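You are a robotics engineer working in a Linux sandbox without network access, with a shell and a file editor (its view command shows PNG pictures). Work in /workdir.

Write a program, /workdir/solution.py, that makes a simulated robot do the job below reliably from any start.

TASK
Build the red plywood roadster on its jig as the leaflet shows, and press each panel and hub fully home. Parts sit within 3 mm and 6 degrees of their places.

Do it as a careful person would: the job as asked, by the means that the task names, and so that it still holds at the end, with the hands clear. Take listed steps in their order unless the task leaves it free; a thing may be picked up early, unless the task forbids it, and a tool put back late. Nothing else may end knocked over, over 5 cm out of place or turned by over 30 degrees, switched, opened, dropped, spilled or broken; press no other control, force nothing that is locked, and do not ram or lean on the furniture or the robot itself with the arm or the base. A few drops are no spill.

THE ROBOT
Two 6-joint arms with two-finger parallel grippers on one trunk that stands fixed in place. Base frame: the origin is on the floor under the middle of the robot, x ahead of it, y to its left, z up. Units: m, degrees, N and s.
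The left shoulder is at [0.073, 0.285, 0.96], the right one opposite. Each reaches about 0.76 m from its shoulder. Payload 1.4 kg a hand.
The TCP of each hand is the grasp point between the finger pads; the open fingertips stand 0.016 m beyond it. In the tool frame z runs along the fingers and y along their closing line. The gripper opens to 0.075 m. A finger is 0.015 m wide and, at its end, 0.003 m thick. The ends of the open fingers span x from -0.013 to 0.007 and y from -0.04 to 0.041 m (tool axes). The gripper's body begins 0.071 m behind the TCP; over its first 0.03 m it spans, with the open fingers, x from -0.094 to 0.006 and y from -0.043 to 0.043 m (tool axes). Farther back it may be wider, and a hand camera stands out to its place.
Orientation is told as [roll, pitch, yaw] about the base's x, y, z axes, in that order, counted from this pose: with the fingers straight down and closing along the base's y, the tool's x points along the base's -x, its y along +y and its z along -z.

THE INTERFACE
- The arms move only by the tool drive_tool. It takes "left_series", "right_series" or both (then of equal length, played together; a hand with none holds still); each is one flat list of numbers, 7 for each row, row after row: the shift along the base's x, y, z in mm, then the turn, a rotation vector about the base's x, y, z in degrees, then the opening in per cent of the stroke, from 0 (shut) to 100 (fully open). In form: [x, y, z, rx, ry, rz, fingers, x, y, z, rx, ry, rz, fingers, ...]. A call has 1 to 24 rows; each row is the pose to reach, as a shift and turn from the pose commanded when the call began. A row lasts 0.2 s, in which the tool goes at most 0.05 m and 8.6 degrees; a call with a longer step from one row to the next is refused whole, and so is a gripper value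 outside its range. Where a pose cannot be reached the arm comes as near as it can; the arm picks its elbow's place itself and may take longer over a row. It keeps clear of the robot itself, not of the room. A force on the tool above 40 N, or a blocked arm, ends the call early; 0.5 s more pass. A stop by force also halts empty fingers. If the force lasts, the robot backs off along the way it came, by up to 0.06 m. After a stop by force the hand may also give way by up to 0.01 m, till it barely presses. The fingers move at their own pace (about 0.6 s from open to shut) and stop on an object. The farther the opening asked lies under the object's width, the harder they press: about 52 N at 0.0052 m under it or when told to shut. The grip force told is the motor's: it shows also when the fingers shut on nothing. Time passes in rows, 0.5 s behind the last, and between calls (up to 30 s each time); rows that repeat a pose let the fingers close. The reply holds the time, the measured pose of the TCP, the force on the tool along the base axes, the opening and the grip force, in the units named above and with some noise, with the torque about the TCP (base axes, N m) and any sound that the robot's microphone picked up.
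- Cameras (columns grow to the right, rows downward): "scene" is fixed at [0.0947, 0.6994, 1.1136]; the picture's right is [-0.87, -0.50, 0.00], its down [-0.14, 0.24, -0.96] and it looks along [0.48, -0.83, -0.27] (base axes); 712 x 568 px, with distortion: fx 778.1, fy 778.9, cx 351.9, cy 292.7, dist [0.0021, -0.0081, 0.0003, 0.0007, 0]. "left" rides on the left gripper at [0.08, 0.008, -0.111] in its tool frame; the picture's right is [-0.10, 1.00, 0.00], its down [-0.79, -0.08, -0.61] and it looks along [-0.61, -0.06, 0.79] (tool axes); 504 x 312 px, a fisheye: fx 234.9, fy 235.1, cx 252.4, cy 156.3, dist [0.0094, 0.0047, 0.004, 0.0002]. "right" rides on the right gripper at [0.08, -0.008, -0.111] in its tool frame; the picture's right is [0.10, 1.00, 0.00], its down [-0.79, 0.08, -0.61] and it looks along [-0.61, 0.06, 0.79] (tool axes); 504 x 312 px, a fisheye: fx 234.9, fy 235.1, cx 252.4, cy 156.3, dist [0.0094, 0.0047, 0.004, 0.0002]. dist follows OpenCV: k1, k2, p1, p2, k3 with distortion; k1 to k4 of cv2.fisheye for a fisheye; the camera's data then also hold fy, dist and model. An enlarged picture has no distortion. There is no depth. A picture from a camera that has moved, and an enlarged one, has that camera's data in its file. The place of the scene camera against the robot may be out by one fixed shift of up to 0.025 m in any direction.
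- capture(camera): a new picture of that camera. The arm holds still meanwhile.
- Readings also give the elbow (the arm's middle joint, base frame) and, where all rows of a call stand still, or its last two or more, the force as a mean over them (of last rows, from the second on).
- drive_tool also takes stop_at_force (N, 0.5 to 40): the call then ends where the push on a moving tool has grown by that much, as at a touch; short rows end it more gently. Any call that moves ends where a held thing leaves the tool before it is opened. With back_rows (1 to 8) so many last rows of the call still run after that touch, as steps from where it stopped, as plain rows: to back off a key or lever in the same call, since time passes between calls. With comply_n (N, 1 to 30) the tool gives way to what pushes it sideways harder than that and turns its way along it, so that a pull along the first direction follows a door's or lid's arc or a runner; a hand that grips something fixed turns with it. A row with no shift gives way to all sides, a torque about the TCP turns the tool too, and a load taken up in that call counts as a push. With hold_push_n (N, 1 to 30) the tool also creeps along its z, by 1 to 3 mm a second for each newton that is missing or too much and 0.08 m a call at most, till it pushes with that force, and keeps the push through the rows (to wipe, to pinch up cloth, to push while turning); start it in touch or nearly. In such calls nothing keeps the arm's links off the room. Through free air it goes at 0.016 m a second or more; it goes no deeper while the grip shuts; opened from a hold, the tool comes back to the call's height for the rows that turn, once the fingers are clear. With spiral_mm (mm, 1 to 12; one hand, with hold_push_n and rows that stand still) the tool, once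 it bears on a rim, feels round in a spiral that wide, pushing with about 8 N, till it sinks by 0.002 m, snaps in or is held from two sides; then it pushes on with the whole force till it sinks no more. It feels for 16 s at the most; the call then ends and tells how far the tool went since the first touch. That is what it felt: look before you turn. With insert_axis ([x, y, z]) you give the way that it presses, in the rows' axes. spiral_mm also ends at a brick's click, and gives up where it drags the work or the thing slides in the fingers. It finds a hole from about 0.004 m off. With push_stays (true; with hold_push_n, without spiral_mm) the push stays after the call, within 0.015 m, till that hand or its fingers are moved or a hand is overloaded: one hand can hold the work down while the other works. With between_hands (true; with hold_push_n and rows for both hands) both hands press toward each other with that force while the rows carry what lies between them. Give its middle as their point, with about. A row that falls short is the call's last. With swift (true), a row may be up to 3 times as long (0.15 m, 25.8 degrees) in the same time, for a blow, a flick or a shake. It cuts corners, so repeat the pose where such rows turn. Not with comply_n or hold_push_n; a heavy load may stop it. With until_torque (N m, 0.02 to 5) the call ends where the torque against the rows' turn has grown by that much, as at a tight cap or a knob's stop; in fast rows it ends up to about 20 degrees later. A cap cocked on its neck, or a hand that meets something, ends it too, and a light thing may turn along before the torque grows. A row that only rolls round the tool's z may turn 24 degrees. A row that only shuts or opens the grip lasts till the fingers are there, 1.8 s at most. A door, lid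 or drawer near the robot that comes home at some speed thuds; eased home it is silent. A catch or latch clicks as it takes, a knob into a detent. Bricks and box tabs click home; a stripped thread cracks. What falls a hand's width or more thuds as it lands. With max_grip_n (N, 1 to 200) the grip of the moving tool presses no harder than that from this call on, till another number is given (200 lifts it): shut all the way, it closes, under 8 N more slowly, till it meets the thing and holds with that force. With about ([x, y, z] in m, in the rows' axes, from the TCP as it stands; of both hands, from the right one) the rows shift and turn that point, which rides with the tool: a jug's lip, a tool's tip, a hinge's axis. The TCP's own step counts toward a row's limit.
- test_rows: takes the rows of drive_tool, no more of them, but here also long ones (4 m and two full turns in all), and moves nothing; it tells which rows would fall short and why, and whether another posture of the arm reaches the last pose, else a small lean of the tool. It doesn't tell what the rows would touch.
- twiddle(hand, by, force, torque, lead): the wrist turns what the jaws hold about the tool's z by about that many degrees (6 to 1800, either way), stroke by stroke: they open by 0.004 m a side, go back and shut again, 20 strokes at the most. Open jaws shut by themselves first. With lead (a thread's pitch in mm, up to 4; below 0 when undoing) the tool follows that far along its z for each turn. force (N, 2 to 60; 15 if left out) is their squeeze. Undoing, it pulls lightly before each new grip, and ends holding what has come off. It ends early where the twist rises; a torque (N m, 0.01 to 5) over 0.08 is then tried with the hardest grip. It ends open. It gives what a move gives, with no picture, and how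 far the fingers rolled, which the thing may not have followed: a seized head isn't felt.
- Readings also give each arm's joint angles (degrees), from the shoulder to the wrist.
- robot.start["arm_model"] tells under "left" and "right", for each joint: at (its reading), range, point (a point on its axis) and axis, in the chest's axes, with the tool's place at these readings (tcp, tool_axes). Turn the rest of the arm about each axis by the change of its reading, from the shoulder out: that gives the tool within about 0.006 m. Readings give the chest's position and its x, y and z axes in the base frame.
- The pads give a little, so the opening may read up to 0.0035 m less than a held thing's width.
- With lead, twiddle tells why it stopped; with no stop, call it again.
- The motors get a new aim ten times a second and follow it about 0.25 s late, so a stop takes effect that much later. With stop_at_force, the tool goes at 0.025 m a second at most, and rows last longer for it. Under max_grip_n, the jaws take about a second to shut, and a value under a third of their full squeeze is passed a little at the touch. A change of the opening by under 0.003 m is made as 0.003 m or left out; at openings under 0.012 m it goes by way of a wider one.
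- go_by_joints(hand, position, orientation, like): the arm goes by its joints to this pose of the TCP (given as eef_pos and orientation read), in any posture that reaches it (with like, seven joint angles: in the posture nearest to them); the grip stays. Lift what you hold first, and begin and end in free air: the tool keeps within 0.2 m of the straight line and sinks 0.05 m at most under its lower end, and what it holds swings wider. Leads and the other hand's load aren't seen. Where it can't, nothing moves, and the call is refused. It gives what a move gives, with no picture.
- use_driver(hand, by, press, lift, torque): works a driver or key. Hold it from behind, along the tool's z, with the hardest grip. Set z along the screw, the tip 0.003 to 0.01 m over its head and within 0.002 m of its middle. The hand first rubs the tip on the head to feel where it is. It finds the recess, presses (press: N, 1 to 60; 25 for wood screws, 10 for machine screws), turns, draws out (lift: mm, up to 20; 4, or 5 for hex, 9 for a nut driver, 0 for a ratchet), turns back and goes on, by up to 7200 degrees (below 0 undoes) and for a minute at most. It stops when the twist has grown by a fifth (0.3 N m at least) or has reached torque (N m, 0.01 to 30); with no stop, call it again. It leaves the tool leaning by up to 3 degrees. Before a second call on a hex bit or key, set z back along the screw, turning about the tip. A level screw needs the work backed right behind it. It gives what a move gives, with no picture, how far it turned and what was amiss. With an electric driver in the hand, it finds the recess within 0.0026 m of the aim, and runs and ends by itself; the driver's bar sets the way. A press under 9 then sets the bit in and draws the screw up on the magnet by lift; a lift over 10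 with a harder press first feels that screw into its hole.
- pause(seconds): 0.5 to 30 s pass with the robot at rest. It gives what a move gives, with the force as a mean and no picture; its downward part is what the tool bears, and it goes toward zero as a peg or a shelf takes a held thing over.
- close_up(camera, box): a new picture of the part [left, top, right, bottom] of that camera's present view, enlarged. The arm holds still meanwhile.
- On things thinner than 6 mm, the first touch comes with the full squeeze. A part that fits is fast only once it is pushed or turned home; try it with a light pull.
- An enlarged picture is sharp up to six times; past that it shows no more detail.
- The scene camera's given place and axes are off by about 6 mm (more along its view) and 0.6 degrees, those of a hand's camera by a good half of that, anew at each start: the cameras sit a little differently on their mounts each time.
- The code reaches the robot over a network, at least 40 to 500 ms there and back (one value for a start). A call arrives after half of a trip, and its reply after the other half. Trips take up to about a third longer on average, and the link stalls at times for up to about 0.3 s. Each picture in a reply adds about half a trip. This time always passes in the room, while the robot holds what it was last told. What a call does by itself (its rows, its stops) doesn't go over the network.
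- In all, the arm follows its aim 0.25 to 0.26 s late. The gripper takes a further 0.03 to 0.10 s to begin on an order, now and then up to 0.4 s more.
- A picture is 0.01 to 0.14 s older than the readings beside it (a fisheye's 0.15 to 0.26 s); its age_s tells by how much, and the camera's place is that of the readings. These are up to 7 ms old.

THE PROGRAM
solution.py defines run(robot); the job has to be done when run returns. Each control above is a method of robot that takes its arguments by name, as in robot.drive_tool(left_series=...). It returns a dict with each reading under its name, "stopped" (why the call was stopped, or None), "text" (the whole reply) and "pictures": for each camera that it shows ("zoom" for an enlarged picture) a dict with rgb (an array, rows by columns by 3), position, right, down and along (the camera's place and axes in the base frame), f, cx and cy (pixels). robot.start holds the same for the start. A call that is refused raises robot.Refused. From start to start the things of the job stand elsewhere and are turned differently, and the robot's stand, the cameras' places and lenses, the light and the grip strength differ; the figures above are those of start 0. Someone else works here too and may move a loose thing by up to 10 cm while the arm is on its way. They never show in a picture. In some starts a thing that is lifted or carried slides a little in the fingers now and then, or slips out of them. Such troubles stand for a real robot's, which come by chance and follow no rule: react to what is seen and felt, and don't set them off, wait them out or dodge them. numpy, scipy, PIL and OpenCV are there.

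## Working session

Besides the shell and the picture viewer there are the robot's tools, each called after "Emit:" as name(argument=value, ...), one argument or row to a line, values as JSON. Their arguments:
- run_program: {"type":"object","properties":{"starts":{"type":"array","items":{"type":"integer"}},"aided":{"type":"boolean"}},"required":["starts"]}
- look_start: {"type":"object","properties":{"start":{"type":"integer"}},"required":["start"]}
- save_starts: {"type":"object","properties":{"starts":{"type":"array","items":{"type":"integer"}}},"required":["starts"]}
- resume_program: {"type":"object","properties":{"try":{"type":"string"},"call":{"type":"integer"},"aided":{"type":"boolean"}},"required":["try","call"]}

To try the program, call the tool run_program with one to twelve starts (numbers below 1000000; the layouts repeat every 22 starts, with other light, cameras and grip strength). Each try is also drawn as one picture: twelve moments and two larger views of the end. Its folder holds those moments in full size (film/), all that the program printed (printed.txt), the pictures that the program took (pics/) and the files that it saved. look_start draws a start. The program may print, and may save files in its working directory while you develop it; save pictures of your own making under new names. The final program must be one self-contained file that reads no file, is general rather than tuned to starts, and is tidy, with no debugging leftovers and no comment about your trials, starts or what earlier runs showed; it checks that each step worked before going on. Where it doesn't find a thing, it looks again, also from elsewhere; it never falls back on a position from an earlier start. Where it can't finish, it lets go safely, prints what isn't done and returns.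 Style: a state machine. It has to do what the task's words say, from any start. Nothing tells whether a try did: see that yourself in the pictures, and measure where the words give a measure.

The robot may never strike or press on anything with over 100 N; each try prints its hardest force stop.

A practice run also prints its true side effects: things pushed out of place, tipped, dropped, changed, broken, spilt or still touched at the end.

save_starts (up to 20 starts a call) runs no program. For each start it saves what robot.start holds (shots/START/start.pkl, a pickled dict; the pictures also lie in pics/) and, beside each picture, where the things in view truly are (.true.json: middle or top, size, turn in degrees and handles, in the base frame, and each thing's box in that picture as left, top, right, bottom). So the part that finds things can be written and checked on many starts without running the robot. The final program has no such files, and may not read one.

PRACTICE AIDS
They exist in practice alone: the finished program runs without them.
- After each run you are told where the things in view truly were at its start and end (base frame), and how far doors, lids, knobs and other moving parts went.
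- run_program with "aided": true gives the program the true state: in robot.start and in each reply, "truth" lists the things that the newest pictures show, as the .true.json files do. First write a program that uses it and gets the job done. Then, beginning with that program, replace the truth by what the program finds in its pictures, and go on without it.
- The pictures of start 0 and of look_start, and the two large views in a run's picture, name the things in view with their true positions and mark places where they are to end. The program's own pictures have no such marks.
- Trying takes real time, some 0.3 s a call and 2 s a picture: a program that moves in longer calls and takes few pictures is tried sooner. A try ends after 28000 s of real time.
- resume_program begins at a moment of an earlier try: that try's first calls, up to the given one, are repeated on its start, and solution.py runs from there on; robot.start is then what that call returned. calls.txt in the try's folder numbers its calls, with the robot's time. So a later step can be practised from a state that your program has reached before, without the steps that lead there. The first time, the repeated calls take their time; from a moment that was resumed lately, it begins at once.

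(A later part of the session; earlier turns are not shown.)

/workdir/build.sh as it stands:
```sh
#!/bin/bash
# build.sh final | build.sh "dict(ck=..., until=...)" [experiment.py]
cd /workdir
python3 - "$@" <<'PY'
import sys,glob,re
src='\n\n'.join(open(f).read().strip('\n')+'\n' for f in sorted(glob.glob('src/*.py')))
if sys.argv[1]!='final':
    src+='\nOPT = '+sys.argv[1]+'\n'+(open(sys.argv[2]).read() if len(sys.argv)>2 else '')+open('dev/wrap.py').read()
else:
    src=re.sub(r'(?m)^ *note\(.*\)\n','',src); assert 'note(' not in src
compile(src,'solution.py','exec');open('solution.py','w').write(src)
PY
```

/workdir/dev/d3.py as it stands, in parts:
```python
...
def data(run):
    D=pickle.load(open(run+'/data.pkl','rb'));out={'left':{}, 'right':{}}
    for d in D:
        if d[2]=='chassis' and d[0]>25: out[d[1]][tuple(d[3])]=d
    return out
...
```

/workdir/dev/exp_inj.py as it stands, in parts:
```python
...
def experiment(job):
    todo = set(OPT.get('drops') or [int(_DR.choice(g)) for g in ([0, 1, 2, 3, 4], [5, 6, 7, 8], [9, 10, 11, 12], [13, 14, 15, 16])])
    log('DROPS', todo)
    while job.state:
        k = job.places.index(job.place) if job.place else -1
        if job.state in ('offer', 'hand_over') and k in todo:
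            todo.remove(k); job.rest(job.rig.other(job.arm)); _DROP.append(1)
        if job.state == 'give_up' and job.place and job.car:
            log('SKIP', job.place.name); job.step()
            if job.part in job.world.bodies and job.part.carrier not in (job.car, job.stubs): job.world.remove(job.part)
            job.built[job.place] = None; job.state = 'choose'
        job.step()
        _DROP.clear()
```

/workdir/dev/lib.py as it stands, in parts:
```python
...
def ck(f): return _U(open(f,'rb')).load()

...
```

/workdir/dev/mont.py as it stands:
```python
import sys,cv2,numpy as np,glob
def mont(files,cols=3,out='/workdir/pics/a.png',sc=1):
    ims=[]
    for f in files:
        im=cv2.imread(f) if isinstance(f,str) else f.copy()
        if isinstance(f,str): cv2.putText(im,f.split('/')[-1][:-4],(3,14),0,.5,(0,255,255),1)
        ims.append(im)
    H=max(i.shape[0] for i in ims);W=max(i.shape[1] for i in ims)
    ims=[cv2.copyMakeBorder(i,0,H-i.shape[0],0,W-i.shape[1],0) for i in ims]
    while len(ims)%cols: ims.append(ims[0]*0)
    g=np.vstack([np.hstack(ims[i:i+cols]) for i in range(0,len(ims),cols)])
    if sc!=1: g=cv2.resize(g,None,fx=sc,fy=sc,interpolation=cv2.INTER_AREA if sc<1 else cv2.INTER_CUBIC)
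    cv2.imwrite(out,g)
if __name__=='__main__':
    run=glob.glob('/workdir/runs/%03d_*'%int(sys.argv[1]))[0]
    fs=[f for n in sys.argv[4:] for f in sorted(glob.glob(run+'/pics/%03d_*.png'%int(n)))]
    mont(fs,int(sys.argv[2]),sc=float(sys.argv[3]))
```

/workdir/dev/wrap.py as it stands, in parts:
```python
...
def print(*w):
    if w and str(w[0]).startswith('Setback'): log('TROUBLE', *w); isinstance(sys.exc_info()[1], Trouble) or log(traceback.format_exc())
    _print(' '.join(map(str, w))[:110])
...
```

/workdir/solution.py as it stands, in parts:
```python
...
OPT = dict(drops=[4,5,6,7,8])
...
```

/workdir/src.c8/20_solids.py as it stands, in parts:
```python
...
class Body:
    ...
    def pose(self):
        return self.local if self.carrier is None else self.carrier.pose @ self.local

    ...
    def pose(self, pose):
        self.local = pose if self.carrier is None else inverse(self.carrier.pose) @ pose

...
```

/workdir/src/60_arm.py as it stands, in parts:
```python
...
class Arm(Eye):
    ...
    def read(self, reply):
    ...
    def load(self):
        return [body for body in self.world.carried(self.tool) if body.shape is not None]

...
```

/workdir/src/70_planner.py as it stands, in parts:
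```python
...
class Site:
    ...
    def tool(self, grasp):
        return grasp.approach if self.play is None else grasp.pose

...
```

```bash
cd /workdir/dev; grep -n "Cell\.\|Job\." sim.py | head -12; python3 - <<'EOF'
s=open('exp_inj.py').read()
s=s.replace("        if job.state in ('offer'","        if k > OPT.get('last', 99): break\n        if job.state in ('offer'")
open('exp_inj.py','w').write(s)
s=open('sim.py').read()
import re
i=s.index('\nCell.') if '\nCell.' in s else s.index('\nJob.')
s=s[:i]+"\nCell.find_spin=lambda *a: None"+s[i:]
open('sim.py','w').write(s)
EOF
(OMP_NUM_THREADS=1 PERT=1 timeout 500 python3 sim.py 3 2>&1 | tail -3); cd ..; ./build.sh "dict(drops=[4,5,6,7,8],last=8)" dev/exp_inj.py
```

```text
19:Cell.recognise=rec;Job.has_gone=lambda s,w:False
20:_take=Job.take
22:Job.take=take
    front left hub choose | == front left hub 9.4 ['right', 'right']
The roadster is built.
    43s
```

Emit:
run_program(
  starts=[130,131,132,133,135,137,140,142],
)

```text
start 130: the program ran to its end; ended at 1546 s after 1205 calls; force stops 0; side effects: none; picture: runs/045_start130/film.png
truly, at the start (base frame, m): black road wheel middle [0.445, -0.241, 0.775], turned -87.0 degrees; black road wheel middle [0.45, -0.331, 0.775], turned -87.0 degrees; black road wheel middle [0.487, -0.239, 0.775], turned -87.0 degrees; black road wheel middle [0.491, -0.329, 0.775], turned -87.0 degrees; red body side middle [0.593, 0.25, 0.767], turned 162.0 degrees; red body side middle [0.633, 0.238, 0.767], turned 162.0 degrees; black radiator middle [0.419, 0.264, 0.775], turned -88.0 degrees; red tailboard middle [0.422, 0.164, 0.775], turned -88.0 degrees; pale cross wall middle [0.457, 0.265, 0.775], turned -88.0 degrees; pale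 cross wall middle [0.46, 0.165, 0.775], turned -88.0 degrees; big windscreen middle [0.503, 0.217, 0.791], turned -88.0 degrees; striped engine cover middle [0.628, -0.121, 0.757], turned -77.0 degrees; red rear deck middle [0.62, -0.285, 0.757], turned -125.0 degrees; pale hub middle [0.402, -0.198, 0.76], turned 93.0 degrees; pale hub middle [0.404, -0.258, 0.76], turned 93.0 degrees; pale hub middle [0.407, -0.318, 0.76], turned 93.0 degrees
truly, at the end (base frame, m): black road wheel middle [0.445, -0.241, 0.775], turned -87.0 degrees; black road wheel middle [0.45, -0.331, 0.775], turned -87.0 degrees; black road wheel middle [0.487, -0.239, 0.775], turned -87.0 degrees; black road wheel middle [0.491, -0.329, 0.775], turned -87.0 degrees; red body side middle [0.515, 0.033, 0.786], turned -91.0 degrees; red body side middle [0.513, -0.033, 0.786], turned -92.0 degrees; black radiator middle [0.404, 0.003, 0.789], turned -91.0 degrees; red tailboard middle [0.61, -0.003, 0.789], turned -92.0 degrees; pale cross wall middle [0.471, 0.001, 0.789], turned -92.0 degrees; pale cross wall middle [0.553, -0.001, 0.789], turned -91.0 degrees; big windscreen middle [0.499, 0.0, 0.805], turned -92.0 degrees; striped engine cover middle [0.438, 0.002, 0.813], turned -91.0 degrees; red rear deck middle [0.583, -0.002, 0.813], turned -92.0 degrees; pale hub middle [0.402, -0.198, 0.76], turned 93.0 degrees; pale hub middle [0.404, -0.258, 0.76], turned 93.0 degrees; pale hub middle [0.407, -0.318, 0.76], turned 93.0 degrees
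Setback in offer: the tailboard has slipped out of the fingers
Setback in offer: the radiator has slipped out of the fingers
Setback in offer: the rear deck has slipped out of the fingers
Setback in hand_over: the rear deck is not where it was
Setback in offer: the engine cover has slipped out of the fingers
Setback in offer: the windscreen has slipped out of the fingers
Setback in insert: the left arm cannot reach that far
calls 1205 real 1797 sim 1545.8

start 131: the program ran to its end; ended at 3634 s after 2449 calls; force stops 3, the hardest at 40 N; side effects: big tail on the floor; big chassis was pushed out of place; picture: runs/045_start131/film.png
truly, at the start (base frame, m): black road wheel middle [0.418, -0.245, 0.775], turned -93.0 degrees; black road wheel middle [0.414, -0.335, 0.775], turned -93.0 degrees; black road wheel middle [0.46, -0.247, 0.775], turned -93.0 degrees; black road wheel middle [0.456, -0.337, 0.775], turned -93.0 degrees; red body side middle [0.623, 0.27, 0.767], turned -174.0 degrees; red body side middle [0.665, 0.275, 0.767], turned -174.0 degrees; black radiator middle [0.4, 0.305, 0.775], turned -103.0 degrees; red tailboard middle [0.378, 0.208, 0.775], turned -103.0 degrees; pale cross wall middle [0.437, 0.297, 0.775], turned -103.0 degrees; pale cross wall middle [0.415, 0.2, 0.775], turned -103.0 degrees; big windscreen middle [0.47, 0.239, 0.791], turned -103.0 degrees; striped engine cover middle [0.547, -0.215, 0.757], turned -75.0 degrees; red rear deck middle [0.556, -0.346, 0.757], turned -110.0 degrees; pale hub middle [0.378, -0.198, 0.76], turned 87.0 degrees; pale hub middle [0.375, -0.258, 0.76], turned 87.0 degrees; pale hub middle [0.373, -0.318, 0.76], turned 87.0 degrees
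truly, at the end (base frame, m): black road wheel middle [0.418, -0.245, 0.775], turned -93.0 degrees; black road wheel middle [0.414, -0.335, 0.775], turned -93.0 degrees; black road wheel middle [0.46, -0.247, 0.775], turned -93.0 degrees; black road wheel middle [0.456, -0.337, 0.775], turned -93.0 degrees; red body side middle [0.422, 0.105, 0.785], turned -146.0 degrees; red body side middle [0.367, 0.068, 0.786], turned -146.0 degrees; black radiator middle [0.333, 0.178, 0.788], turned -146.0 degrees; red tailboard middle [0.417, 1.021, 0.029], turned -63.0 degrees; pale cross wall middle [0.417, 0.054, 0.789], turned -146.0 degrees; pale cross wall middle [0.371, 0.122, 0.788], turned -146.0 degrees; big windscreen middle [0.563, 0.008, 0.767], turned -87.0 degrees; striped engine cover middle [0.437, 0.003, 0.805], turned 89.0 degrees; red rear deck middle [0.397, 0.476, 0.743], turned 118.0 degrees; pale hub middle [0.378, -0.198, 0.76], turned 87.0 degrees; pale hub middle [0.375, -0.258, 0.76], turned 87.0 degrees; pale hub middle [0.373, -0.318, 0.76], turned 87.0 degrees
Setback in offer: the tailboard has slipped out of the fingers
Setback in search: the tailboard is nowhere to be seen
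Setback in search: the tailboard is nowhere to be seen
Setback in offer: the radiator has slipped out of the fingers
Setback in offer: the rear deck has slipped out of the fingers
Setback in let_go: the rear deck is not in its place
Setback in let_go: the rear deck is not in its place
Setback in let_go: the rear deck is not in its place
Setback in let_go: the rear deck is not in its place
Setback in let_go: the rear deck is not in its place
Setback in let_go: the rear deck is not in its place
Setback in let_go: the rear deck is not in its place
Setback in offer: the engine cover has slipped out of the fingers
Setback in let_go: the engine cover is not in its place
Setback in let_go: the engine cover is not in its place
The engine cover does not snap home.
Setback in offer: the windscreen has slipped out of the fingers
Setback in search: the windscreen is nowhere to be seen
Setback in search: the windscreen is nowhere to be seen
calls 2449 real 4456 sim 3599.8

start 132: the program ran to its end; ended at 1781 s after 1343 calls; force stops 0; side effects: none; picture: runs/045_start132/film.png
truly, at the start (base frame, m): black road wheel middle [0.416, -0.23, 0.775], turned -89.0 degrees; black road wheel middle [0.417, -0.32, 0.775], turned -89.0 degrees; black road wheel middle [0.458, -0.229, 0.775], turned -89.0 degrees; black road wheel middle [0.459, -0.319, 0.775], turned -89.0 degrees; red body side middle [0.579, 0.184, 0.767], turned -164.0 degrees; red body side middle [0.619, 0.196, 0.767], turned -164.0 degrees; black radiator middle [0.416, 0.25, 0.775], turned -98.0 degrees; red tailboard middle [0.403, 0.151, 0.775], turned -98.0 degrees; pale cross wall middle [0.454, 0.244, 0.775], turned -98.0 degrees; pale cross wall middle [0.44, 0.145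, 0.775], turned -98.0 degrees; big windscreen middle [0.491, 0.189, 0.791], turned -98.0 degrees; striped engine cover middle [0.678, -0.229, 0.757], turned -111.0 degrees; red rear deck middle [0.543, -0.265, 0.757], turned -67.0 degrees; pale hub middle [0.374, -0.186, 0.76], turned 91.0 degrees; pale hub middle [0.374, -0.246, 0.76], turned 91.0 degrees; pale hub middle [0.375, -0.306, 0.76], turned 91.0 degrees
truly, at the end (base frame, m): black road wheel middle [0.416, -0.23, 0.775], turned -89.0 degrees; black road wheel middle [0.417, -0.32, 0.775], turned -89.0 degrees; black road wheel middle [0.458, -0.229, 0.775], turned -89.0 degrees; black road wheel middle [0.459, -0.319, 0.775], turned -89.0 degrees; red body side middle [0.516, -0.017, 0.786], turned -91.0 degrees; red body side middle [0.515, -0.083, 0.786], turned -90.0 degrees; black radiator middle [0.406, -0.049, 0.789], turned -91.0 degrees; red tailboard middle [0.612, -0.051, 0.789], turned -90.0 degrees; pale cross wall middle [0.473, -0.05, 0.789], turned -90.0 degrees; pale cross wall middle [0.555, -0.05, 0.789], turned -91.0 degrees; big windscreen middle [0.5, -0.05, 0.805], turned -90.0 degrees; striped engine cover middle [0.439, -0.049, 0.813], turned -90.0 degrees; red rear deck middle [0.585, -0.051, 0.813], turned -90.0 degrees; pale hub middle [0.374, -0.186, 0.76], turned 91.0 degrees; pale hub middle [0.374, -0.246, 0.76], turned 91.0 degrees; pale hub middle [0.375, -0.306, 0.76], turned 91.0 degrees
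Setback in offer: the tailboard has slipped out of the fingers
Setback in pick: the fingers missed the tailboard
Setback in pick: the fingers missed the tailboard
Setback in pick: the fingers missed the tailboard
Setback in offer: the radiator has slipped out of the fingers
Setback in offer: the rear deck has slipped out of the fingers
Setback in offer: the engine cover has slipped out of the fingers
Setback in offer: the windscreen has slipped out of the fingers
calls 1343 real 1920 sim 1780.9

start 133: the program ran to its end; ended at 2544 s after 1415 calls; force stops 0; side effects: none; picture: runs/045_start133/film.png
truly, at the start (base frame, m): black road wheel middle [0.427, -0.11, 0.775], turned -83.0 degrees; black road wheel middle [0.438, -0.2, 0.775], turned -83.0 degrees; black road wheel middle [0.469, -0.105, 0.775], turned -83.0 degrees; black road wheel middle [0.48, -0.194, 0.775], turned -83.0 degrees; red body side middle [0.618, 0.289, 0.767], turned -168.0 degrees; red body side middle [0.659, 0.298, 0.767], turned -168.0 degrees; black radiator middle [0.394, 0.355, 0.775], turned -83.0 degrees; red tailboard middle [0.405, 0.256, 0.775], turned -83.0 degrees; pale cross wall middle [0.432, 0.359, 0.775], turned -83.0 degrees; pale cross wall middle [0.443, 0.26, 0.775], turned -83.0 degrees; big windscreen middle [0.482, 0.315, 0.791], turned -83.0 degrees; striped engine cover middle [0.667, -0.096, 0.757], turned -106.0 degrees; red rear deck middle [0.704, -0.195, 0.757], turned -108.0 degrees; pale hub middle [0.38, -0.071, 0.76], turned 97.0 degrees; pale hub middle [0.387, -0.13, 0.76], turned 97.0 degrees; pale hub middle [0.395, -0.19, 0.76], turned 97.0 degrees
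truly, at the end (base frame, m): black road wheel middle [0.427, -0.11, 0.775], turned -83.0 degrees; black road wheel middle [0.438, -0.2, 0.775], turned -83.0 degrees; black road wheel middle [0.469, -0.105, 0.775], turned -83.0 degrees; black road wheel middle [0.48, -0.194, 0.775], turned -83.0 degrees; red body side middle [0.514, 0.133, 0.786], turned -89.0 degrees; red body side middle [0.516, 0.067, 0.786], turned -88.0 degrees; black radiator middle [0.405, 0.097, 0.789], turned -89.0 degrees; red tailboard middle [0.611, 0.103, 0.789], turned -88.0 degrees; pale cross wall middle [0.472, 0.099, 0.789], turned -89.0 degrees; pale cross wall middle [0.554, 0.101, 0.789], turned -88.0 degrees; big windscreen middle [0.5, 0.1, 0.805], turned -88.0 degrees; striped engine cover middle [0.439, 0.098, 0.813], turned -89.0 degrees; red rear deck middle [0.721, -0.168, 0.753], turned -109.0 degrees; pale hub middle [0.38, -0.071, 0.76], turned 97.0 degrees; pale hub middle [0.387, -0.13, 0.76], turned 97.0 degrees; pale hub middle [0.395, -0.19, 0.76], turned 97.0 degrees
Setback in offer: the tailboard has slipped out of the fingers
Setback in offer: the radiator has slipped out of the fingers
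Setback in offer: the rear deck has slipped out of the fingers
Setback in search: the rear deck is nowhere to be seen
Setback in search: the rear deck is nowhere to be seen
Setback in offer: the engine cover has slipped out of the fingers
Setback in hand_over: the right arm stopped: stopped in row 9 (right hand): the held thing left the tool; the 
Setback in pick: the engine cover is not where it was
Setback in offer: the windscreen has slipped out of the fingers
calls 1415 real 2580 sim 2541.8

start 135: the program ran to its end; ended at 1851 s after 1203 calls; force stops 0; side effects: none; picture: runs/045_start135/film.png
truly, at the start (base frame, m): black road wheel middle [0.39, -0.28, 0.775], turned -100.0 degrees; black road wheel middle [0.375, -0.368, 0.775], turned -100.0 degrees; black road wheel middle [0.432, -0.286, 0.775], turned -100.0 degrees; black road wheel middle [0.417, -0.375, 0.775], turned -100.0 degrees; red body side middle [0.539, 0.185, 0.767], turned -154.0 degrees; red body side middle [0.577, 0.204, 0.767], turned -154.0 degrees; black radiator middle [0.352, 0.206, 0.775], turned -100.0 degrees; red tailboard middle [0.335, 0.108, 0.775], turned -100.0 degrees; pale cross wall middle [0.39, 0.2, 0.775], turned -100.0 degrees; pale cross wall middle [0.372, 0.101, 0.775], turned -100.0 degrees; big windscreen middle [0.425, 0.143, 0.791], turned -100.0 degrees; striped engine cover middle [0.523, -0.329, 0.757], turned -109.0 degrees; red rear deck middle [0.607, -0.444, 0.757], turned -116.0 degrees; pale hub middle [0.356, -0.228, 0.76], turned 80.0 degrees; pale hub middle [0.346, -0.287, 0.76], turned 80.0 degrees; pale hub middle [0.336, -0.347, 0.76], turned 80.0 degrees
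truly, at the end (base frame, m): black road wheel middle [0.39, -0.28, 0.775], turned -100.0 degrees; black road wheel middle [0.375, -0.368, 0.775], turned -100.0 degrees; black road wheel middle [0.431, -0.286, 0.775], turned -99.0 degrees; black road wheel middle [0.417, -0.375, 0.775], turned -100.0 degrees; red body side middle [0.465, -0.067, 0.786], turned -91.0 degrees; red body side middle [0.464, -0.133, 0.786], turned -91.0 degrees; black radiator middle [0.354, -0.098, 0.789], turned 89.0 degrees; red tailboard middle [0.56, -0.101, 0.789], turned -91.0 degrees; pale cross wall middle [0.421, -0.099, 0.789], turned -91.0 degrees; pale cross wall middle [0.503, -0.1, 0.789], turned -91.0 degrees; big windscreen middle [0.449, -0.1, 0.805], turned -91.0 degrees; striped engine cover middle [0.388, -0.099, 0.813], turned -91.0 degrees; red rear deck middle [0.533, -0.101, 0.813], turned -91.0 degrees; pale hub middle [0.356, -0.228, 0.76], turned 80.0 degrees; pale hub middle [0.346, -0.288, 0.76], turned 80.0 degrees; pale hub middle [0.336, -0.347, 0.76], turned 80.0 degrees
Setback in offer: the tailboard has slipped out of the fingers
Setback in offer: the radiator has slipped out of the fingers
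Setback in offer: the rear deck has slipped out of the fingers
Setback in offer: the engine cover has slipped out of the fingers
Setback in offer: the windscreen has slipped out of the fingers
calls 1203 real 1943 sim 1849.9

start 137: the program ran to its end; ended at 1864 s after 1204 calls; force stops 0; side effects: none; picture: runs/045_start137/film.png
truly, at the start (base frame, m): black road wheel middle [0.428, -0.239, 0.775], turned -95.0 degrees; black road wheel middle [0.419, -0.329, 0.775], turned -95.0 degrees; black road wheel middle [0.47, -0.243, 0.775], turned -95.0 degrees; black road wheel middle [0.461, -0.333, 0.775], turned -95.0 degrees; red body side middle [0.569, 0.106, 0.767], turned -167.0 degrees; red body side middle [0.61, 0.115, 0.767], turned -167.0 degrees; black radiator middle [0.373, 0.203, 0.775], turned -89.0 degrees; red tailboard middle [0.375, 0.103, 0.775], turned -89.0 degrees; pale cross wall middle [0.411, 0.204, 0.775], turned -89.0 degrees; pale cross wall middle [0.413, 0.104, 0.775], turned -89.0 degrees; big windscreen middle [0.457, 0.155, 0.791], turned -89.0 degrees; striped engine cover middle [0.569, -0.245, 0.757], turned -83.0 degrees; red rear deck middle [0.585, -0.448, 0.757], turned -89.0 degrees; pale hub middle [0.39, -0.191, 0.76], turned 85.0 degrees; pale hub middle [0.385, -0.25, 0.76], turned 85.0 degrees; pale hub middle [0.379, -0.31, 0.76], turned 85.0 degrees
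truly, at the end (base frame, m): black road wheel middle [0.428, -0.239, 0.775], turned -95.0 degrees; black road wheel middle [0.419, -0.329, 0.775], turned -95.0 degrees; black road wheel middle [0.47, -0.243, 0.775], turned -95.0 degrees; black road wheel middle [0.461, -0.333, 0.775], turned -95.0 degrees; red body side middle [0.514, -0.067, 0.786], turned -90.0 degrees; red body side middle [0.514, -0.133, 0.786], turned -90.0 degrees; black radiator middle [0.405, -0.099, 0.789], turned -90.0 degrees; red tailboard middle [0.611, -0.1, 0.789], turned -90.0 degrees; pale cross wall middle [0.472, -0.099, 0.789], turned -90.0 degrees; pale cross wall middle [0.554, -0.1, 0.789], turned -90.0 degrees; big windscreen middle [0.499, -0.099, 0.805], turned -90.0 degrees; striped engine cover middle [0.438, -0.099, 0.813], turned -90.0 degrees; red rear deck middle [0.584, -0.1, 0.813], turned -90.0 degrees; pale hub middle [0.39, -0.191, 0.76], turned 85.0 degrees; pale hub middle [0.385, -0.25, 0.76], turned 85.0 degrees; pale hub middle [0.379, -0.31, 0.76], turned 85.0 degrees
Setback in offer: the tailboard has slipped out of the fingers
Setback in pick: the fingers missed the tailboard
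Setback in offer: the radiator has slipped out of the fingers
Setback in offer: the rear deck has slipped out of the fingers
Setback in offer: the engine cover has slipped out of the fingers
Setback in pick: the fingers missed the engine cover
Setback in offer: the windscreen has slipped out of the fingers
calls 1204 real 1906 sim 1863.0

start 140: the program ran to its end; ended at 1201 s after 1797 calls; force stops 0; side effects: none; picture: runs/045_start140/film.png
truly, at the start (base frame, m): black road wheel middle [0.426, -0.24, 0.775], turned -97.0 degrees; black road wheel middle [0.415, -0.33, 0.775], turned -97.0 degrees; black road wheel middle [0.468, -0.246, 0.775], turned -97.0 degrees; black road wheel middle [0.456, -0.335, 0.775], turned -97.0 degrees; red body side middle [0.553, 0.095, 0.767], turned -177.0 degrees; red body side middle [0.595, 0.097, 0.767], turned -177.0 degrees; black radiator middle [0.382, 0.244, 0.775], turned -79.0 degrees; red tailboard middle [0.402, 0.146, 0.775], turned -79.0 degrees; pale cross wall middle [0.42, 0.252, 0.775], turned -79.0 degrees; pale cross wall middle [0.439, 0.154, 0.775], turned -79.0 degrees; big windscreen middle [0.473, 0.212, 0.791], turned -79.0 degrees; striped engine cover middle [0.624, -0.276, 0.757], turned -69.0 degrees; red rear deck middle [0.69, -0.395, 0.757], turned -95.0 degrees; pale hub middle [0.39, -0.191, 0.76], turned 83.0 degrees; pale hub middle [0.382, -0.25, 0.76], turned 83.0 degrees; pale hub middle [0.375, -0.31, 0.76], turned 83.0 degrees
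truly, at the end (base frame, m): 
Setback in offer: the tailboard has slipped out of the fingers
Setback in search: the right arm finds no free way
Setback in search: the right arm finds no free way
Setback in search: the right arm finds no free way
Setback in search: the right arm stopped: time: 502.2
Setback in search: the right arm finds no free way
Setback in search: the right arm finds no free way
Setback in search: the right arm finds no free way
Setback in offer: the radiator has slipped out of the fingers
Setback in search: the right arm stopped: time: 599.2
Setback in offer: the rear deck has slipped out of the fingers
Setback in search: the right arm stopped: time: 812.0
Setback in search: the right arm finds no free way
Setback in search: the right arm stopped: time: 852.5
Setback in search: the right arm stopped: time: 862.5
Setback in search: the right arm stopped: time: 876.2
Setback in search: the right arm stopped: time: 894.5
Setback in search: the right arm stopped: time: 904.6
Setback in offer: the engine cover has slipped out of the fingers
Setback in search: the right arm stopped: time: 951.2
Setback in search: the right arm stopped: time: 965.7
Setback in search: the right arm stopped: time: 980.0
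Setback in search: the right arm stopped: time: 997.2
Setback in search: the right arm stopped: time: 1007.0
Setback in search: the right arm stopped: time: 1017.6
Setback in search: the right arm stopped: time: 1046.6
Setback in offer: the windscreen has slipped out of the fingers
Setback in search: the right arm stopped: time: 1100.0
Setback in search: the right arm finds no free way
Setback in search: the right arm stopped: time: 1139.5
Setback in search: the right arm stopped: time: 1149.5
Setback in search: the right arm stopped: time: 1170.1
Setback in search: the right arm stopped: time: 1191.3
Setback in search: the right arm stopped: time: 1201.2
calls 1797 real 1248 sim 1201.2

start 142: the program ran to its end; ended at 1095 s after 2377 calls; force stops 0; side effects: none; picture: runs/045_start142/film.png
truly, at the start (base frame, m): black road wheel middle [0.443, -0.158, 0.775], turned -100.0 degrees; black road wheel middle [0.427, -0.247, 0.775], turned -100.0 degrees; black road wheel middle [0.484, -0.165, 0.775], turned -100.0 degrees; black road wheel middle [0.469, -0.254, 0.775], turned -100.0 degrees; red body side middle [0.563, 0.318, 0.767], turned 165.0 degrees; red body side middle [0.604, 0.307, 0.767], turned 165.0 degrees; black radiator middle [0.384, 0.232, 0.775], turned -84.0 degrees; red tailboard middle [0.393, 0.132, 0.775], turned -84.0 degrees; pale cross wall middle [0.421, 0.236, 0.775], turned -84.0 degrees; pale cross wall middle [0.431, 0.136, 0.775], turned -84.0 degrees; big windscreen middle [0.471, 0.19, 0.791], turned -84.0 degrees; striped engine cover middle [0.687, -0.154, 0.757], turned -100.0 degrees; red rear deck middle [0.576, -0.241, 0.757], turned -65.0 degrees; pale hub middle [0.409, -0.107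, 0.76], turned 80.0 degrees; pale hub middle [0.399, -0.166, 0.76], turned 80.0 degrees; pale hub middle [0.388, -0.225, 0.76], turned 80.0 degrees
truly, at the end (base frame, m): black road wheel middle [0.443, -0.158, 0.775], turned -100.0 degrees; black road wheel middle [0.427, -0.247, 0.775], turned -100.0 degrees; black road wheel middle [0.484, -0.165, 0.775], turned -100.0 degrees; black road wheel middle [0.469, -0.254, 0.775], turned -100.0 degrees; red body side middle [0.514, 0.032, 0.786], turned -91.0 degrees; red body side middle [0.514, -0.034, 0.786], turned -91.0 degrees; black radiator middle [0.431, 0.201, 0.761], turned -85.0 degrees; red tailboard middle [0.538, 0.143, 0.743], turned -92.0 degrees; pale cross wall middle [0.471, 0.0, 0.789], turned -91.0 degrees; pale cross wall middle [0.553, -0.001, 0.789], turned -91.0 degrees; big windscreen middle [0.55, 0.163, 0.755], turned -16.0 degrees; striped engine cover middle [0.52, -0.013, 0.815], turned -95.0 degrees; red rear deck middle [0.612, -0.132, 0.743], turned -67.0 degrees; pale hub middle [0.409, -0.107, 0.76], turned 80.0 degrees; pale hub middle [0.399, -0.166, 0.76], turned 80.0 degrees; pale hub middle [0.388, -0.225, 0.76], turned 80.0 degrees
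Setback in offer: the tailboard has slipped out of the fingers
Setback in search: the left arm finds no free way
Setback in search: the left arm finds no free way
Setback in search: the left arm finds no free way
Setback in search: the left arm finds no free way
Setback in search: the left arm finds no free way
Setback in search: the left arm finds no free way
Setback in search: the left arm finds no free way
Setback in offer: the radiator has slipped out of the fingers
Setback in search: the left arm finds no free way
Setback in search: the left arm finds no free way
Setback in search: the left arm finds no free way
Setback in search: the left arm finds no free way
Setback in search: the left arm finds no free way
Setback in search: the left arm finds no free way
Setback in search: the left arm finds no free way
Setback in offer: the rear deck has slipped out of the fingers
Setback in search: the left arm finds no free way
Setback in search: the left arm finds no free way
Setback in search: the left arm finds no free way
Setback in search: the left arm finds no free way
Setback in search: the left arm finds no free way
Setback in search: the left arm finds no free way
Setback in search: the left arm finds no free way
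Setback in offer: the engine cover has slipped out of the fingers
Setback in search: the left arm finds no free way
Setback in search: the left arm finds no free way
Setback in search: the left arm finds no free way
Setback in search: the left arm finds no free way
Setback in search: the left arm finds no free way
Setback in search: the left arm finds no free way
Setback in search: the left arm finds no free way
Setback in offer: the windscreen has slipped out of the fingers
Setback in search: the left arm finds no free way
Setback in search: the left arm finds no free way
Setback in search: the left arm finds no free way
Setback in search: the left arm finds no free way
Setback in search: the left arm finds no free way
Setback in search: the left arm finds no free way
Setback in search: the left arm finds no free way
calls 2377 real 1321 sim 1086.2
```

```bash
cd /workdir; grep -n -m1 -A22 DROPPED runs/045_start142/log.txt | cut -c1-170; echo; grep -n -m1 -A30 DROPPED runs/045_start140/log.txt | cut -c1-220; sed -n 70,120p dev/wrap.py
```

```text
520:[449 666s] DROPPED tailboard [586.92  39.67 939.38]
521-[451 668s] TROUBLE Setback in offer: the tailboard has slipped out of the fingers
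522-[451 668s] STATE recover tailboard t=569
523-[451 668s] STATE search tailboard t=569
524-[455 671s] !! test_rows None ['left hand would fall short: row 11, 12 (row 11: joint 4 at its end (1 is at the shoulder); short by 0.007 m and 3.0 degrees; no clear p
525-[456 671s] !! test_rows None ['left hand would fall short: row 9, 10, 11 (row 9: joint 4 at its end (1 is at the shoulder); short by 0.006 m and 3.0 degrees; no clear
526-[457 671s] !! test_rows None ['left hand would fall short: row 9, 10, 11, 12 (row 9: joint 4 at its end (1 is at the shoulder); short by 0.008 m and 3.0 degrees; no c
527-[458 672s] !! test_rows None ['left hand would fall short: row 9, 10, 11, 12 (row 9: joint 4 at its end (1 is at the shoulder); short by 0.016 m and 5.0 degrees; no c
528-[459 672s] !! test_rows None ['left hand would fall short: row 9, 10, 11, 12 (row 9: joint 4 at its end (1 is at the shoulder); short by 0.022 m and 6.0 degrees; no c
529-[460 672s] !! test_rows None ['left hand would fall short: row 10, 11, 12 (row 10: joint 4 at its end (1 is at the shoulder); short by 0.005 m and 2.0 degrees; no cle
530-[461 672s] !! test_rows None ['left hand would fall short: row 11, 12 (row 11: joint 4 at its end (1 is at the shoulder); short by 0.011 m and 4.0 degrees; no clear p
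531-[462 673s] !! test_rows None ['left hand would fall short: row 11, 12 (row 11: joint 4 at its end (1 is at the shoulder); short by 0.007 m and 3.0 degrees; no clear p
532-[463 673s] !! test_rows None ['left hand would fall short: row 9 (row 9: joint 4 at its end (1 is at the shoulder); short by 0.01 m and 3.0 degrees; no clear posture 
533-[464 673s] !! test_rows None ['left hand would fall short: row 10, 11, 12 (row 10: joint 4 at its end (1 is at the shoulder); short by 0.039 m and 14.0 degrees; no cl
534-[465 673s] !! test_rows None ['left hand would fall short: row 11, 12 (row 11: joint 4 at its end (1 is at the shoulder); short by 0.004 m and 5.0 degrees; no clear p
535-[466 674s] !! test_rows None ['left hand would fall short: row 9, 10, 11, 12 (row 9: joint 4 at its end (1 is at the shoulder); short by 0.016 m and 7.0 degrees; no c
536-[467 675s] !! test_rows None ['left hand would fall short: row 11, 12 (row 11: joint 4 at its end (1 is at the shoulder); short by 0.007 m and 2.0 degrees; no clear p
537-[468 675s] !! test_rows None ['left hand would fall short: row 12 (row 12: joint 4 at its end (1 is at the shoulder); short by 0.014 m and 3.0 degrees; no clear postu
538-[469 675s] !! test_rows None ['left hand would fall short: row 11, 12 (row 11: joint 4 at its end (1 is at the shoulder); short by 0.012 m and 7.0 degrees; no clear p
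539-[470 676s] !! test_rows None ['left hand would fall short: row 11, 12 (row 11: joint 4 at its end (1 is at the shoulder); short by 0.038 m and 4.0 degrees; no clear p
540-[471 676s] !! test_rows None ['left hand would fall short: row 11, 12 (row 11: joint 4 at its end (1 is at the shoulder); short by 0.007 m and 3.0 degrees; no clear p
541-[472 676s] !! test_rows None ['left hand would fall short: row 9 (row 9: joint 4 at its end (1 is at the shoulder); short by 0.052 m and 14.0 degrees; another posture
542-[473 677s] !! test_rows None ['left hand would fall short: row 9, 10, 11, 12 (row 9: joint 4 at its end (1 is at the shoulder); short by 0.014 m and 7.0 degrees; no c

432:[378 498s] DROPPED tailboard [ 618.48 -102.83  863.1 ]
433-[380 499s] TROUBLE Setback in offer: the tailboard has slipped out of the fingers
434-[380 499s] STATE recover tailboard t=437
435-[380 499s] STATE search tailboard t=437
436-[384 501s]   travel left 0.00 30.00
437-[387 504s]   see jig F q0.68 s90 m2  [-0.7  1.7 -3.5  0.3  0.2  0. ]
438-[387 504s]   see wheel rack F q0.70 s76 m1  [ 0.6 -0.4  0.3 -0.1  0.   0.1]
439-[387 504s]   see side rack F q0.95 s88 m0  [-0.  -0.7 -0.4 -0.   0.   0.1]
440-[387 504s]   see panel rack F q0.74 s143 m1  [-0.2 -2.7 -0.1 -0.  -0.1 -0.7]
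441-[387 504s]   see cover stand F q0.76 s37 m2  [-0.2 -0.5  0.8 -0.1 -0.1 -0. ]
442-[387 505s]   see deck stand F q0.64 s34 m0  [ 0.3  0.3  0.   0.  -0.   0. ]
443-[388 505s] !! test_rows None ['right hand would fall short: row 16, 17 (row 16: joint 4 at its end (1 is at the shoulder); short by 0.006 m and 1.0 degrees; no clear posture reaches the last pose from here; it does w
444-[389 506s] !! test_rows None ['right hand would fall short: row 13 (row 13: joint 4 at its end (1 is at the shoulder); short by 0.004 m and 1.0 degrees; no clear posture reaches the last pose from here; it does with 
445-[390 506s] !! test_rows None ['right hand would fall short: row 13 (row 13: joint 4 at its end (1 is at the shoulder); short by 0.004 m and 1.0 degrees; no clear posture reaches the last pose from here; it does with 
446-[391 506s] !! test_rows None ['right hand would fall short: row 13, 15, 16 (row 13: joint 4 at its end (1 is at the shoulder); short by 0.004 m and 1.0 degrees; no clear posture reaches the last pose from here; it do
447-[392 507s] !! test_rows None ['right hand would fall short: row 13, 14, 15 (row 13: joint 4 at its end (1 is at the shoulder); short by 0.005 m and 2.0 degrees; no clear posture reaches the last pose from here; it do
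448-[393 507s] !! test_rows None ['right hand would fall short: row 13 (row 13: joint 4 at its end (1 is at the shoulder); short by 0.004 m and 1.0 degrees; no clear posture reaches the last pose from here; it does with 
449-[394 507s] !! test_rows None ['right hand would fall short: row 13 (row 13: joint 4 at its end (1 is at the shoulder); short by 0.007 m and 1.0 degrees; another posture of the arm reaches the last pose)']
450-[395 508s] !! test_rows None ['right hand would fall short: row 15, 16, 17 (row 15: joint 4 at its end (1 is at the shoulder); short by 0.008 m and 1.0 degrees; no clear posture reaches the last pose from here; it do
451-[396 508s] !! test_rows None ['right hand would fall short: row 16, 17 (row 16: joint 4 at its end (1 is at the shoulder); short by 0.007 m and 1.0 degrees; no clear posture reaches the last pose from here; it does w
452-[397 508s] !! test_rows None ['right hand would fall short: row 16, 17 (row 16: joint 4 at its end (1 is at the shoulder); short by 0.005 m and 2.0 degrees; no clear posture reaches the last pose from here; it does w
453-[398 508s] !! test_rows None ['right hand would fall short: row 17 (row 17: joint 4 at its end (1 is at the shoulder); short by 0.003 m and 2.0 degrees; no clear posture reaches the last pose from here; it does with 
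454-[399 509s] !! test_rows None ['right hand would fall short: row 13 (row 13: joint 4 at its end (1 is at the shoulder); short by 0.011 m and 3.0 degrees; another posture of the arm reaches the last pose)']
455-[400 509s] !! test_rows None ['right hand would fall short: row 16, 17 (row 16: joint 4 at its end (1 is at the shoulder); short by 0.007 m and 2.0 degrees; no clear posture reaches the last pose from here; it does w
456-[401 509s] !! test_rows None ['right hand would fall short: row 14, 15, 16, 17 (row 14: joint 4 at its end (1 is at the shoulder); short by 0.032 m and 8.0 degrees; no clear posture reaches the last pose from here; i
457-[402 509s] !! test_rows None ['right hand would fall short: row 15, 16, 17 (row 15: joint 4 at its end (1 is at the shoulder); short by 0.006 m and 3.0 degrees; no clear posture reaches the last pose from here; it do
458-[403 510s] !! test_rows None ['right hand would fall short: row 17 (row 17: joint 4 at its end (1 is at the shoulder); short by 0.006 m and 2.0 degrees; no clear posture reaches the last pose from here; it does with 
459-[404 510s] !! test_rows None ['right hand would fall short: row 13, 14, 15, 16, 17 (row 13: joint 4 at its end (1 is at the shoulder); short by 0.006 m and 1.0 degrees; no clear posture reaches the last pose from her
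460-[405 510s] !! test_rows None ['right hand would fall short: row 15, 16, 17 (row 15: joint 4 at its end (1 is at the shoulder); short by 0.004 m and 3.0 degrees; no clear posture reaches the last pose from here; it do
461-[406 510s] !! test_rows None ['right hand would fall short: row 16, 17 (row 16: joint 4 at its end (1 is at the shoulder); short by 0.009 m and 3.0 degrees; no clear posture reaches the last pose from here; it does w
462-[407 511s] !! test_rows None ['right hand would fall short: row 16, 17 (row 16: joint 4 at its end (1 is at the shoulder); short by 0.005 m and 2.0 degrees; no clear posture reaches the last pose from here; it does w
_print = print
def print(*w):
    if w and str(w[0]).startswith('Setback'): log('TROUBLE', *w); isinstance(sys.exc_info()[1], Trouble) or log(traceback.format_exc())
    _print(' '.join(map(str, w))[:110])
def save(s): _P(open('ck%04d.pkl' % _R.n, 'wb')).dump((_R.n, s)); log('STATE', s.state, s.place.name if getattr(s, 'place', None) else '', 't=%.0f' % _R.t)
_run = run
def run(robot):
    global _R
    _R = _Proxy(robot, 0); job = None
    try:
        if OPT.get('ck'):
            n, job = _U(open(OPT['ck'], 'rb')).load(); _R.n = n
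            for a in job.rig.arms: a.lens.camera = a.camera; vars(a).setdefault('handicap', 0)
            vars(job).setdefault('shoved', [])
            for k, (p, q) in enumerate(zip(job.places, leaflet())): vars(p).update(vars(q)); p.behind = job.places[k - 4] if k > 12 else None
            vars(job).setdefault('stumble', None)
            for a in job.rig.arms:
                if len(a.limbs) == 2: a.limbs.insert(0, job.world.add(Body('upper arm', SHAPES['upper arm'], links(a.side, a.joints)[1])))
            for k, v in OPT.get('set', {}).items(): setattr(job, k, v)
        else: job = Job(_R)
        step = Job.step
        def st(s):
            save(s)
            if OPT.get('until') and eval(OPT['until']): raise SystemExit
            step(s)
        Job.step = st
        if 'experiment' in globals(): experiment(job)
        else: job.run()
    except SystemExit: pass
    except Exception: log(traceback.format_exc()); print(traceback.format_exc().splitlines()[-1][:200])
    if job: _P(open('ck%04d_end.pkl' % _R.n, 'wb')).dump((_R.n, job))
    pickle.dump(_DATA, open('data.pkl', 'wb')); log('END'); print('calls', _R.n, 'real %.0f' % (time.time() - _T0), 'sim', _R.t)
```

```bash
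cd /workdir; cat src/55_kinematics.py | sed -n 1,81p; sed -n '449,456p' runs/045_start142/calls.txt | cut -c1-300; sed -n 524p runs/045_start142/log.txt; sed -n '505,520p' runs/045_start142/log.txt | cut -c1-200
```

```text
# -------------------------------------------------------------------------------------------------------- kinematics

SIDES = {"left": 1, "right": -1}
LOWEST, HIGHEST = np.array([-148, -88, 2, -88, 2, -118.0]), np.array([173, 118, 175, 88, 178, 118.0])
SHOULDER, UPPER_ARM, FOREARM, WRIST, TOOL = np.array([60, 300, 960.0]), 264, (245, 0, 60), 74, (166.3, 0, -44)
STRAIGHT = np.degrees(np.arctan2(FOREARM[2], FOREARM[0]))
FLANGE = frame(-Z, Y, TOOL)
DOWN, REST = frame(-X, Y), np.array([0, -10, 72, 68, 90, 0.0])


def links(side, joints):
    """The poses of an arm's six joints, and of its TCP."""
    swing = shift(SHOULDER * (1, side, 1)) @ turn(-side * joints[0] * Z)
    shoulder = swing @ shift(20, 0, 0) @ turn(joints[1] * Y)
    elbow = shoulder @ shift(0, 0, UPPER_ARM) @ turn((joints[2] - 90) * Y)
    pitch = elbow @ shift(FOREARM) @ turn(joints[3] * Y)
    yaw = pitch @ shift(WRIST, 0, 0) @ turn(side * (joints[4] - 90) * Z)
    roll = yaw @ turn(-side * joints[5] * X)
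    return np.array([swing, shoulder, elbow, pitch, yaw, roll, roll @ FLANGE])


def forward(side, joints):
    return links(side, joints)[-1]


def jacobian(side, joints, point):
    """The shift of a point that rides with the tool, and its turn, for one degree of each joint."""
    poses = links(side, joints)[:6]
    axes = poses[np.arange(6), :3, [2, 1, 1, 1, 2, 0]] * np.array([-side, 1, 1, 1, side, -side])[:, None]
    return np.c_[np.radians(np.cross(axes, point - poses[:, :3, 3])), axes].T


def backward(side, poses):
    """The joints for one pose or many, NaN where the arm is too short."""
    across, along, position = poses[..., :3, 0], poses[..., :3, 2], poses[..., :3, 3]
    x, y, z = np.moveaxis(position - TOOL[0] * along + TOOL[2] * across - SHOULDER * (1, side, 1), -1, 0)
    swing = np.arctan2(y, x)
    out = np.stack([np.cos(swing), np.sin(swing), 0 * swing], -1)
    aside = np.cross(Z, out)
    yaw = np.arcsin(np.clip(np.sum(along * aside, -1), -1, 1))
    pitch = (np.arctan2(-along[..., 2], np.sum(along * out, -1)) + np.pi / 2) % (2 * np.pi) - np.pi / 2
    radius, height = np.hypot(x, y) - 20 - WRIST * np.cos(pitch), z + WRIST * np.sin(pitch)
    length = norm(FOREARM)
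    cosine = (radius ** 2 + height ** 2 - UPPER_ARM ** 2 - length ** 2) / (2 * UPPER_ARM * length)
    bend = np.arccos(np.where(np.abs(cosine) < 1, cosine, np.nan))
    lean = np.arctan2(radius, height) - np.arctan2(length * np.sin(bend), UPPER_ARM + length * cosine)
    up = out * np.sin(pitch)[..., None] + Z * np.cos(pitch)[..., None]
    roll = np.arctan2(np.sum(poses[..., :3, 1] * up, -1), -np.sum(across * up, -1))
    joints = np.stack([-side * swing, lean, bend, pitch - lean - bend, side * yaw, -side * roll], -1)
    return np.degrees(joints) + (0, 0, STRAIGHT, 90 - STRAIGHT, 90, 0)


def slack(joints):
    """How many degrees the joints are from a limit, a stretched elbow or a folded wrist."""
    margins = np.minimum(joints - LOWEST, HIGHEST - joints) - (0, 0, STRAIGHT + 4, 0, 10, 0)
    return np.nan_to_num(margins.min(-1), nan=-99)


class Linkage(Body):
    """The end of an arm on its stand. Its errors are the offsets of the six joints from their readings."""

    def __init__(self, side, stand, joints, reading):
        super().__init__("linkage", None, carrier=stand)
        self.side, self.offsets = side, np.zeros(6)
        self.read(joints, reading)

    def at(self, joints):
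        return forward(self.side, joints + self.offsets)

    def read(self, joints, reading):
        self.joints, self.reading = joints, reading
        self.local = self.at(joints) @ inverse(forward(self.side, joints)) @ reading

    def effect(self, pivot):
        stand = self.carrier.pose
        rates = jacobian(self.side, self.joints + self.offsets, apply(inverse(stand), pivot))
        return np.kron(np.eye(2), stand[:3, :3]) @ rates

    def correct(self, error):
        self.offsets = self.offsets + error
        self.read(self.joints, self.reading)
449 566.2 s drive_tool
450 567.0 s go_by_joints
451 568.6 s drive_tool
452 569.5 s go_by_joints
453 571.0 s drive_tool
454 572.5 s drive_tool
455 572.6 s test_rows
456 572.8 s test_rows
[455 671s] !! test_rows None ['left hand would fall short: row 11, 12 (row 11: joint 4 at its end (1 is at the shoulder); short by 0.007 m and 3.0 degrees; no clear posture reaches the last pose from here; it does with the tool turned by [15.0, -1.0, -1.0] degrees about the base axes)']
[436 647s]   servo r [-1.7 -2.3 -2.1 -0.6  0.2  0.3] -> [ 0.4 -0.6 -0.3 -0.2 -0.6  0. ] n 1
[439 651s]   see panel rack S q0.45 s952 m2  [ 0.   0.1 -0.1 -0.   0.   0. ]
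[439 651s]   see panel rack Z q0.88 s457 m0  [ 0.1  0.  -0.2  0.   0.  -0.1]
[439 651s]   see tailboard S q0.77 s342 m0  [ 0. -0. -0. -0. -0.  0.]
[439 651s]   see tailboard Z q0.92 s369 m0  [-0.  0.  0. -0.  0. -0.]
[440 653s]   servo r [-3.  -2.1 -6.3 -0.7  0.1  0.2] -> [-0.3  0.1 -0.9  0.  -0.1  0.1] n 1
[441 654s] == width 10.60 12 [ 0.66  0.4   1.43  0.14  0.06 -0.15]
[443 660s] STATE carry tailboard t=562
[445 662s]   see tailboard S q0.82 s395 m1  [-0.9  0.4 -0.   0.7  0.1  0.1]
[445 662s]   see tailboard Z q0.86 s512 m1  [-0.2  0.1  0.1  0.1 -0.1 -0. ]
[445 662s] held off plan by [ 1.34  0.1   1.37 -0.73  0.06 -0.05]
[445 662s] ['right', 'right'] 5.34
[445 662s] STATE offer tailboard t=562
[448 664s]   travel right 0.00 22.50
[449 666s] !! drive_tool None ['heard: thud']
[449 666s] DROPPED tailboard [586.92  39.67 939.38]
```

```bash
cd /workdir/dev; cat > v1.py <<'EOF'
from lib import *
for run,f in (('045_start142','ck0451.pkl'),('045_start140','ck0380.pkl')):
    job=ck('../runs/%s/%s'%(run,f))[1]
    for a in job.rig.arms: print(a.name,a.joints.round(1),a.aim.round(1),a.in_step, a.tool.pose[:3,3].round())
    D=pickle.load(open('../runs/%s/data.pkl'%run,'rb'))
    n=int(f[2:6])
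    for d in D:
        if d[2]=='send' and n-6<=d[0]<=n+8: print(d[0],d[1],'from',d[3].round(1),'aim',d[4][-1].round(1),len(d[4]),'to',d[5].round(1))
EOF
python3 v1.py
```

```text
left [  0.1 -10.1  72.4  68.5  90.2   0. ] [  0.1 -10.1  72.4  68.5  90.2   0. ] False [ 379.  300. 1211.]
right [ 38.6  51.6  42.8  41.  116.9  30.5] [ 38.6  51.8  42.5  41.2 116.8  30.4] True [576.  36. 975.]
449 right from [ 59.9  46.5  73.8  30.4 125.6  45.9] aim [ 38.9  51.1  43.1  40.7 116.7  30.2] 14 to [ 38.6  51.8  42.5  41.2 116.8  30.4]
453 left from [  0.1 -10.1  72.4  68.5  90.2   0. ] aim [  0.1 -10.1  72.4  68.5  90.2   0. ] 4 to [  0.  -10.1  72.4  68.6  90.1   0. ]
454 right from [ 38.6  51.6  42.8  41.  116.9  30.5] aim [ 38.6  51.8  42.5  41.2 116.8  30.4] 4 to [ 38.6  51.6  42.8  41.  116.9  30.5]
left [  0.2 -10.1  71.4  68.5  90.2   0.2] [  0.2 -10.1  71.4  68.6  90.2   0.2] False [ 384.  300. 1207.]
right [ 22.8  47.2  64.5  30.6 107.4  21.5] [ 22.8  47.2  64.5  30.7 107.3  21.4] True [ 610. -102.  901.]
378 right from [ 57.1  52.7  61.2  39.9 118.5  41.8] aim [ 22.9  46.9  64.   30.5 107.3  21.2] 16 to [ 22.8  47.2  64.5  30.7 107.3  21.4]
382 left from [  0.2 -10.1  71.4  68.5  90.2   0.2] aim [  0.2 -10.1  71.4  68.6  90.2   0.2] 4 to [  0.3 -10.   71.4  68.6  90.3   0.2]
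383 right from [ 22.8  47.2  64.5  30.6 107.4  21.5] aim [ 22.8  47.2  64.5  30.7 107.3  21.4] 4 to [ 22.8  47.2  64.6  30.6 107.4  21.5]
385 left from [  0.3 -10.   71.4  68.6  90.3   0.2] aim [-6.2 21.7 73.4 84.6 89.8 -5.5] 14 to [-6.1 22.2 73.7 84.6 89.6 -5.5]
386 left from [-6.1 22.2 73.7 84.6 89.6 -5.5] aim [-6.2 21.7 73.4 84.6 89.8 -5.5] 4 to [-6.  22.2 73.7 84.6 89.7 -5.5]
```

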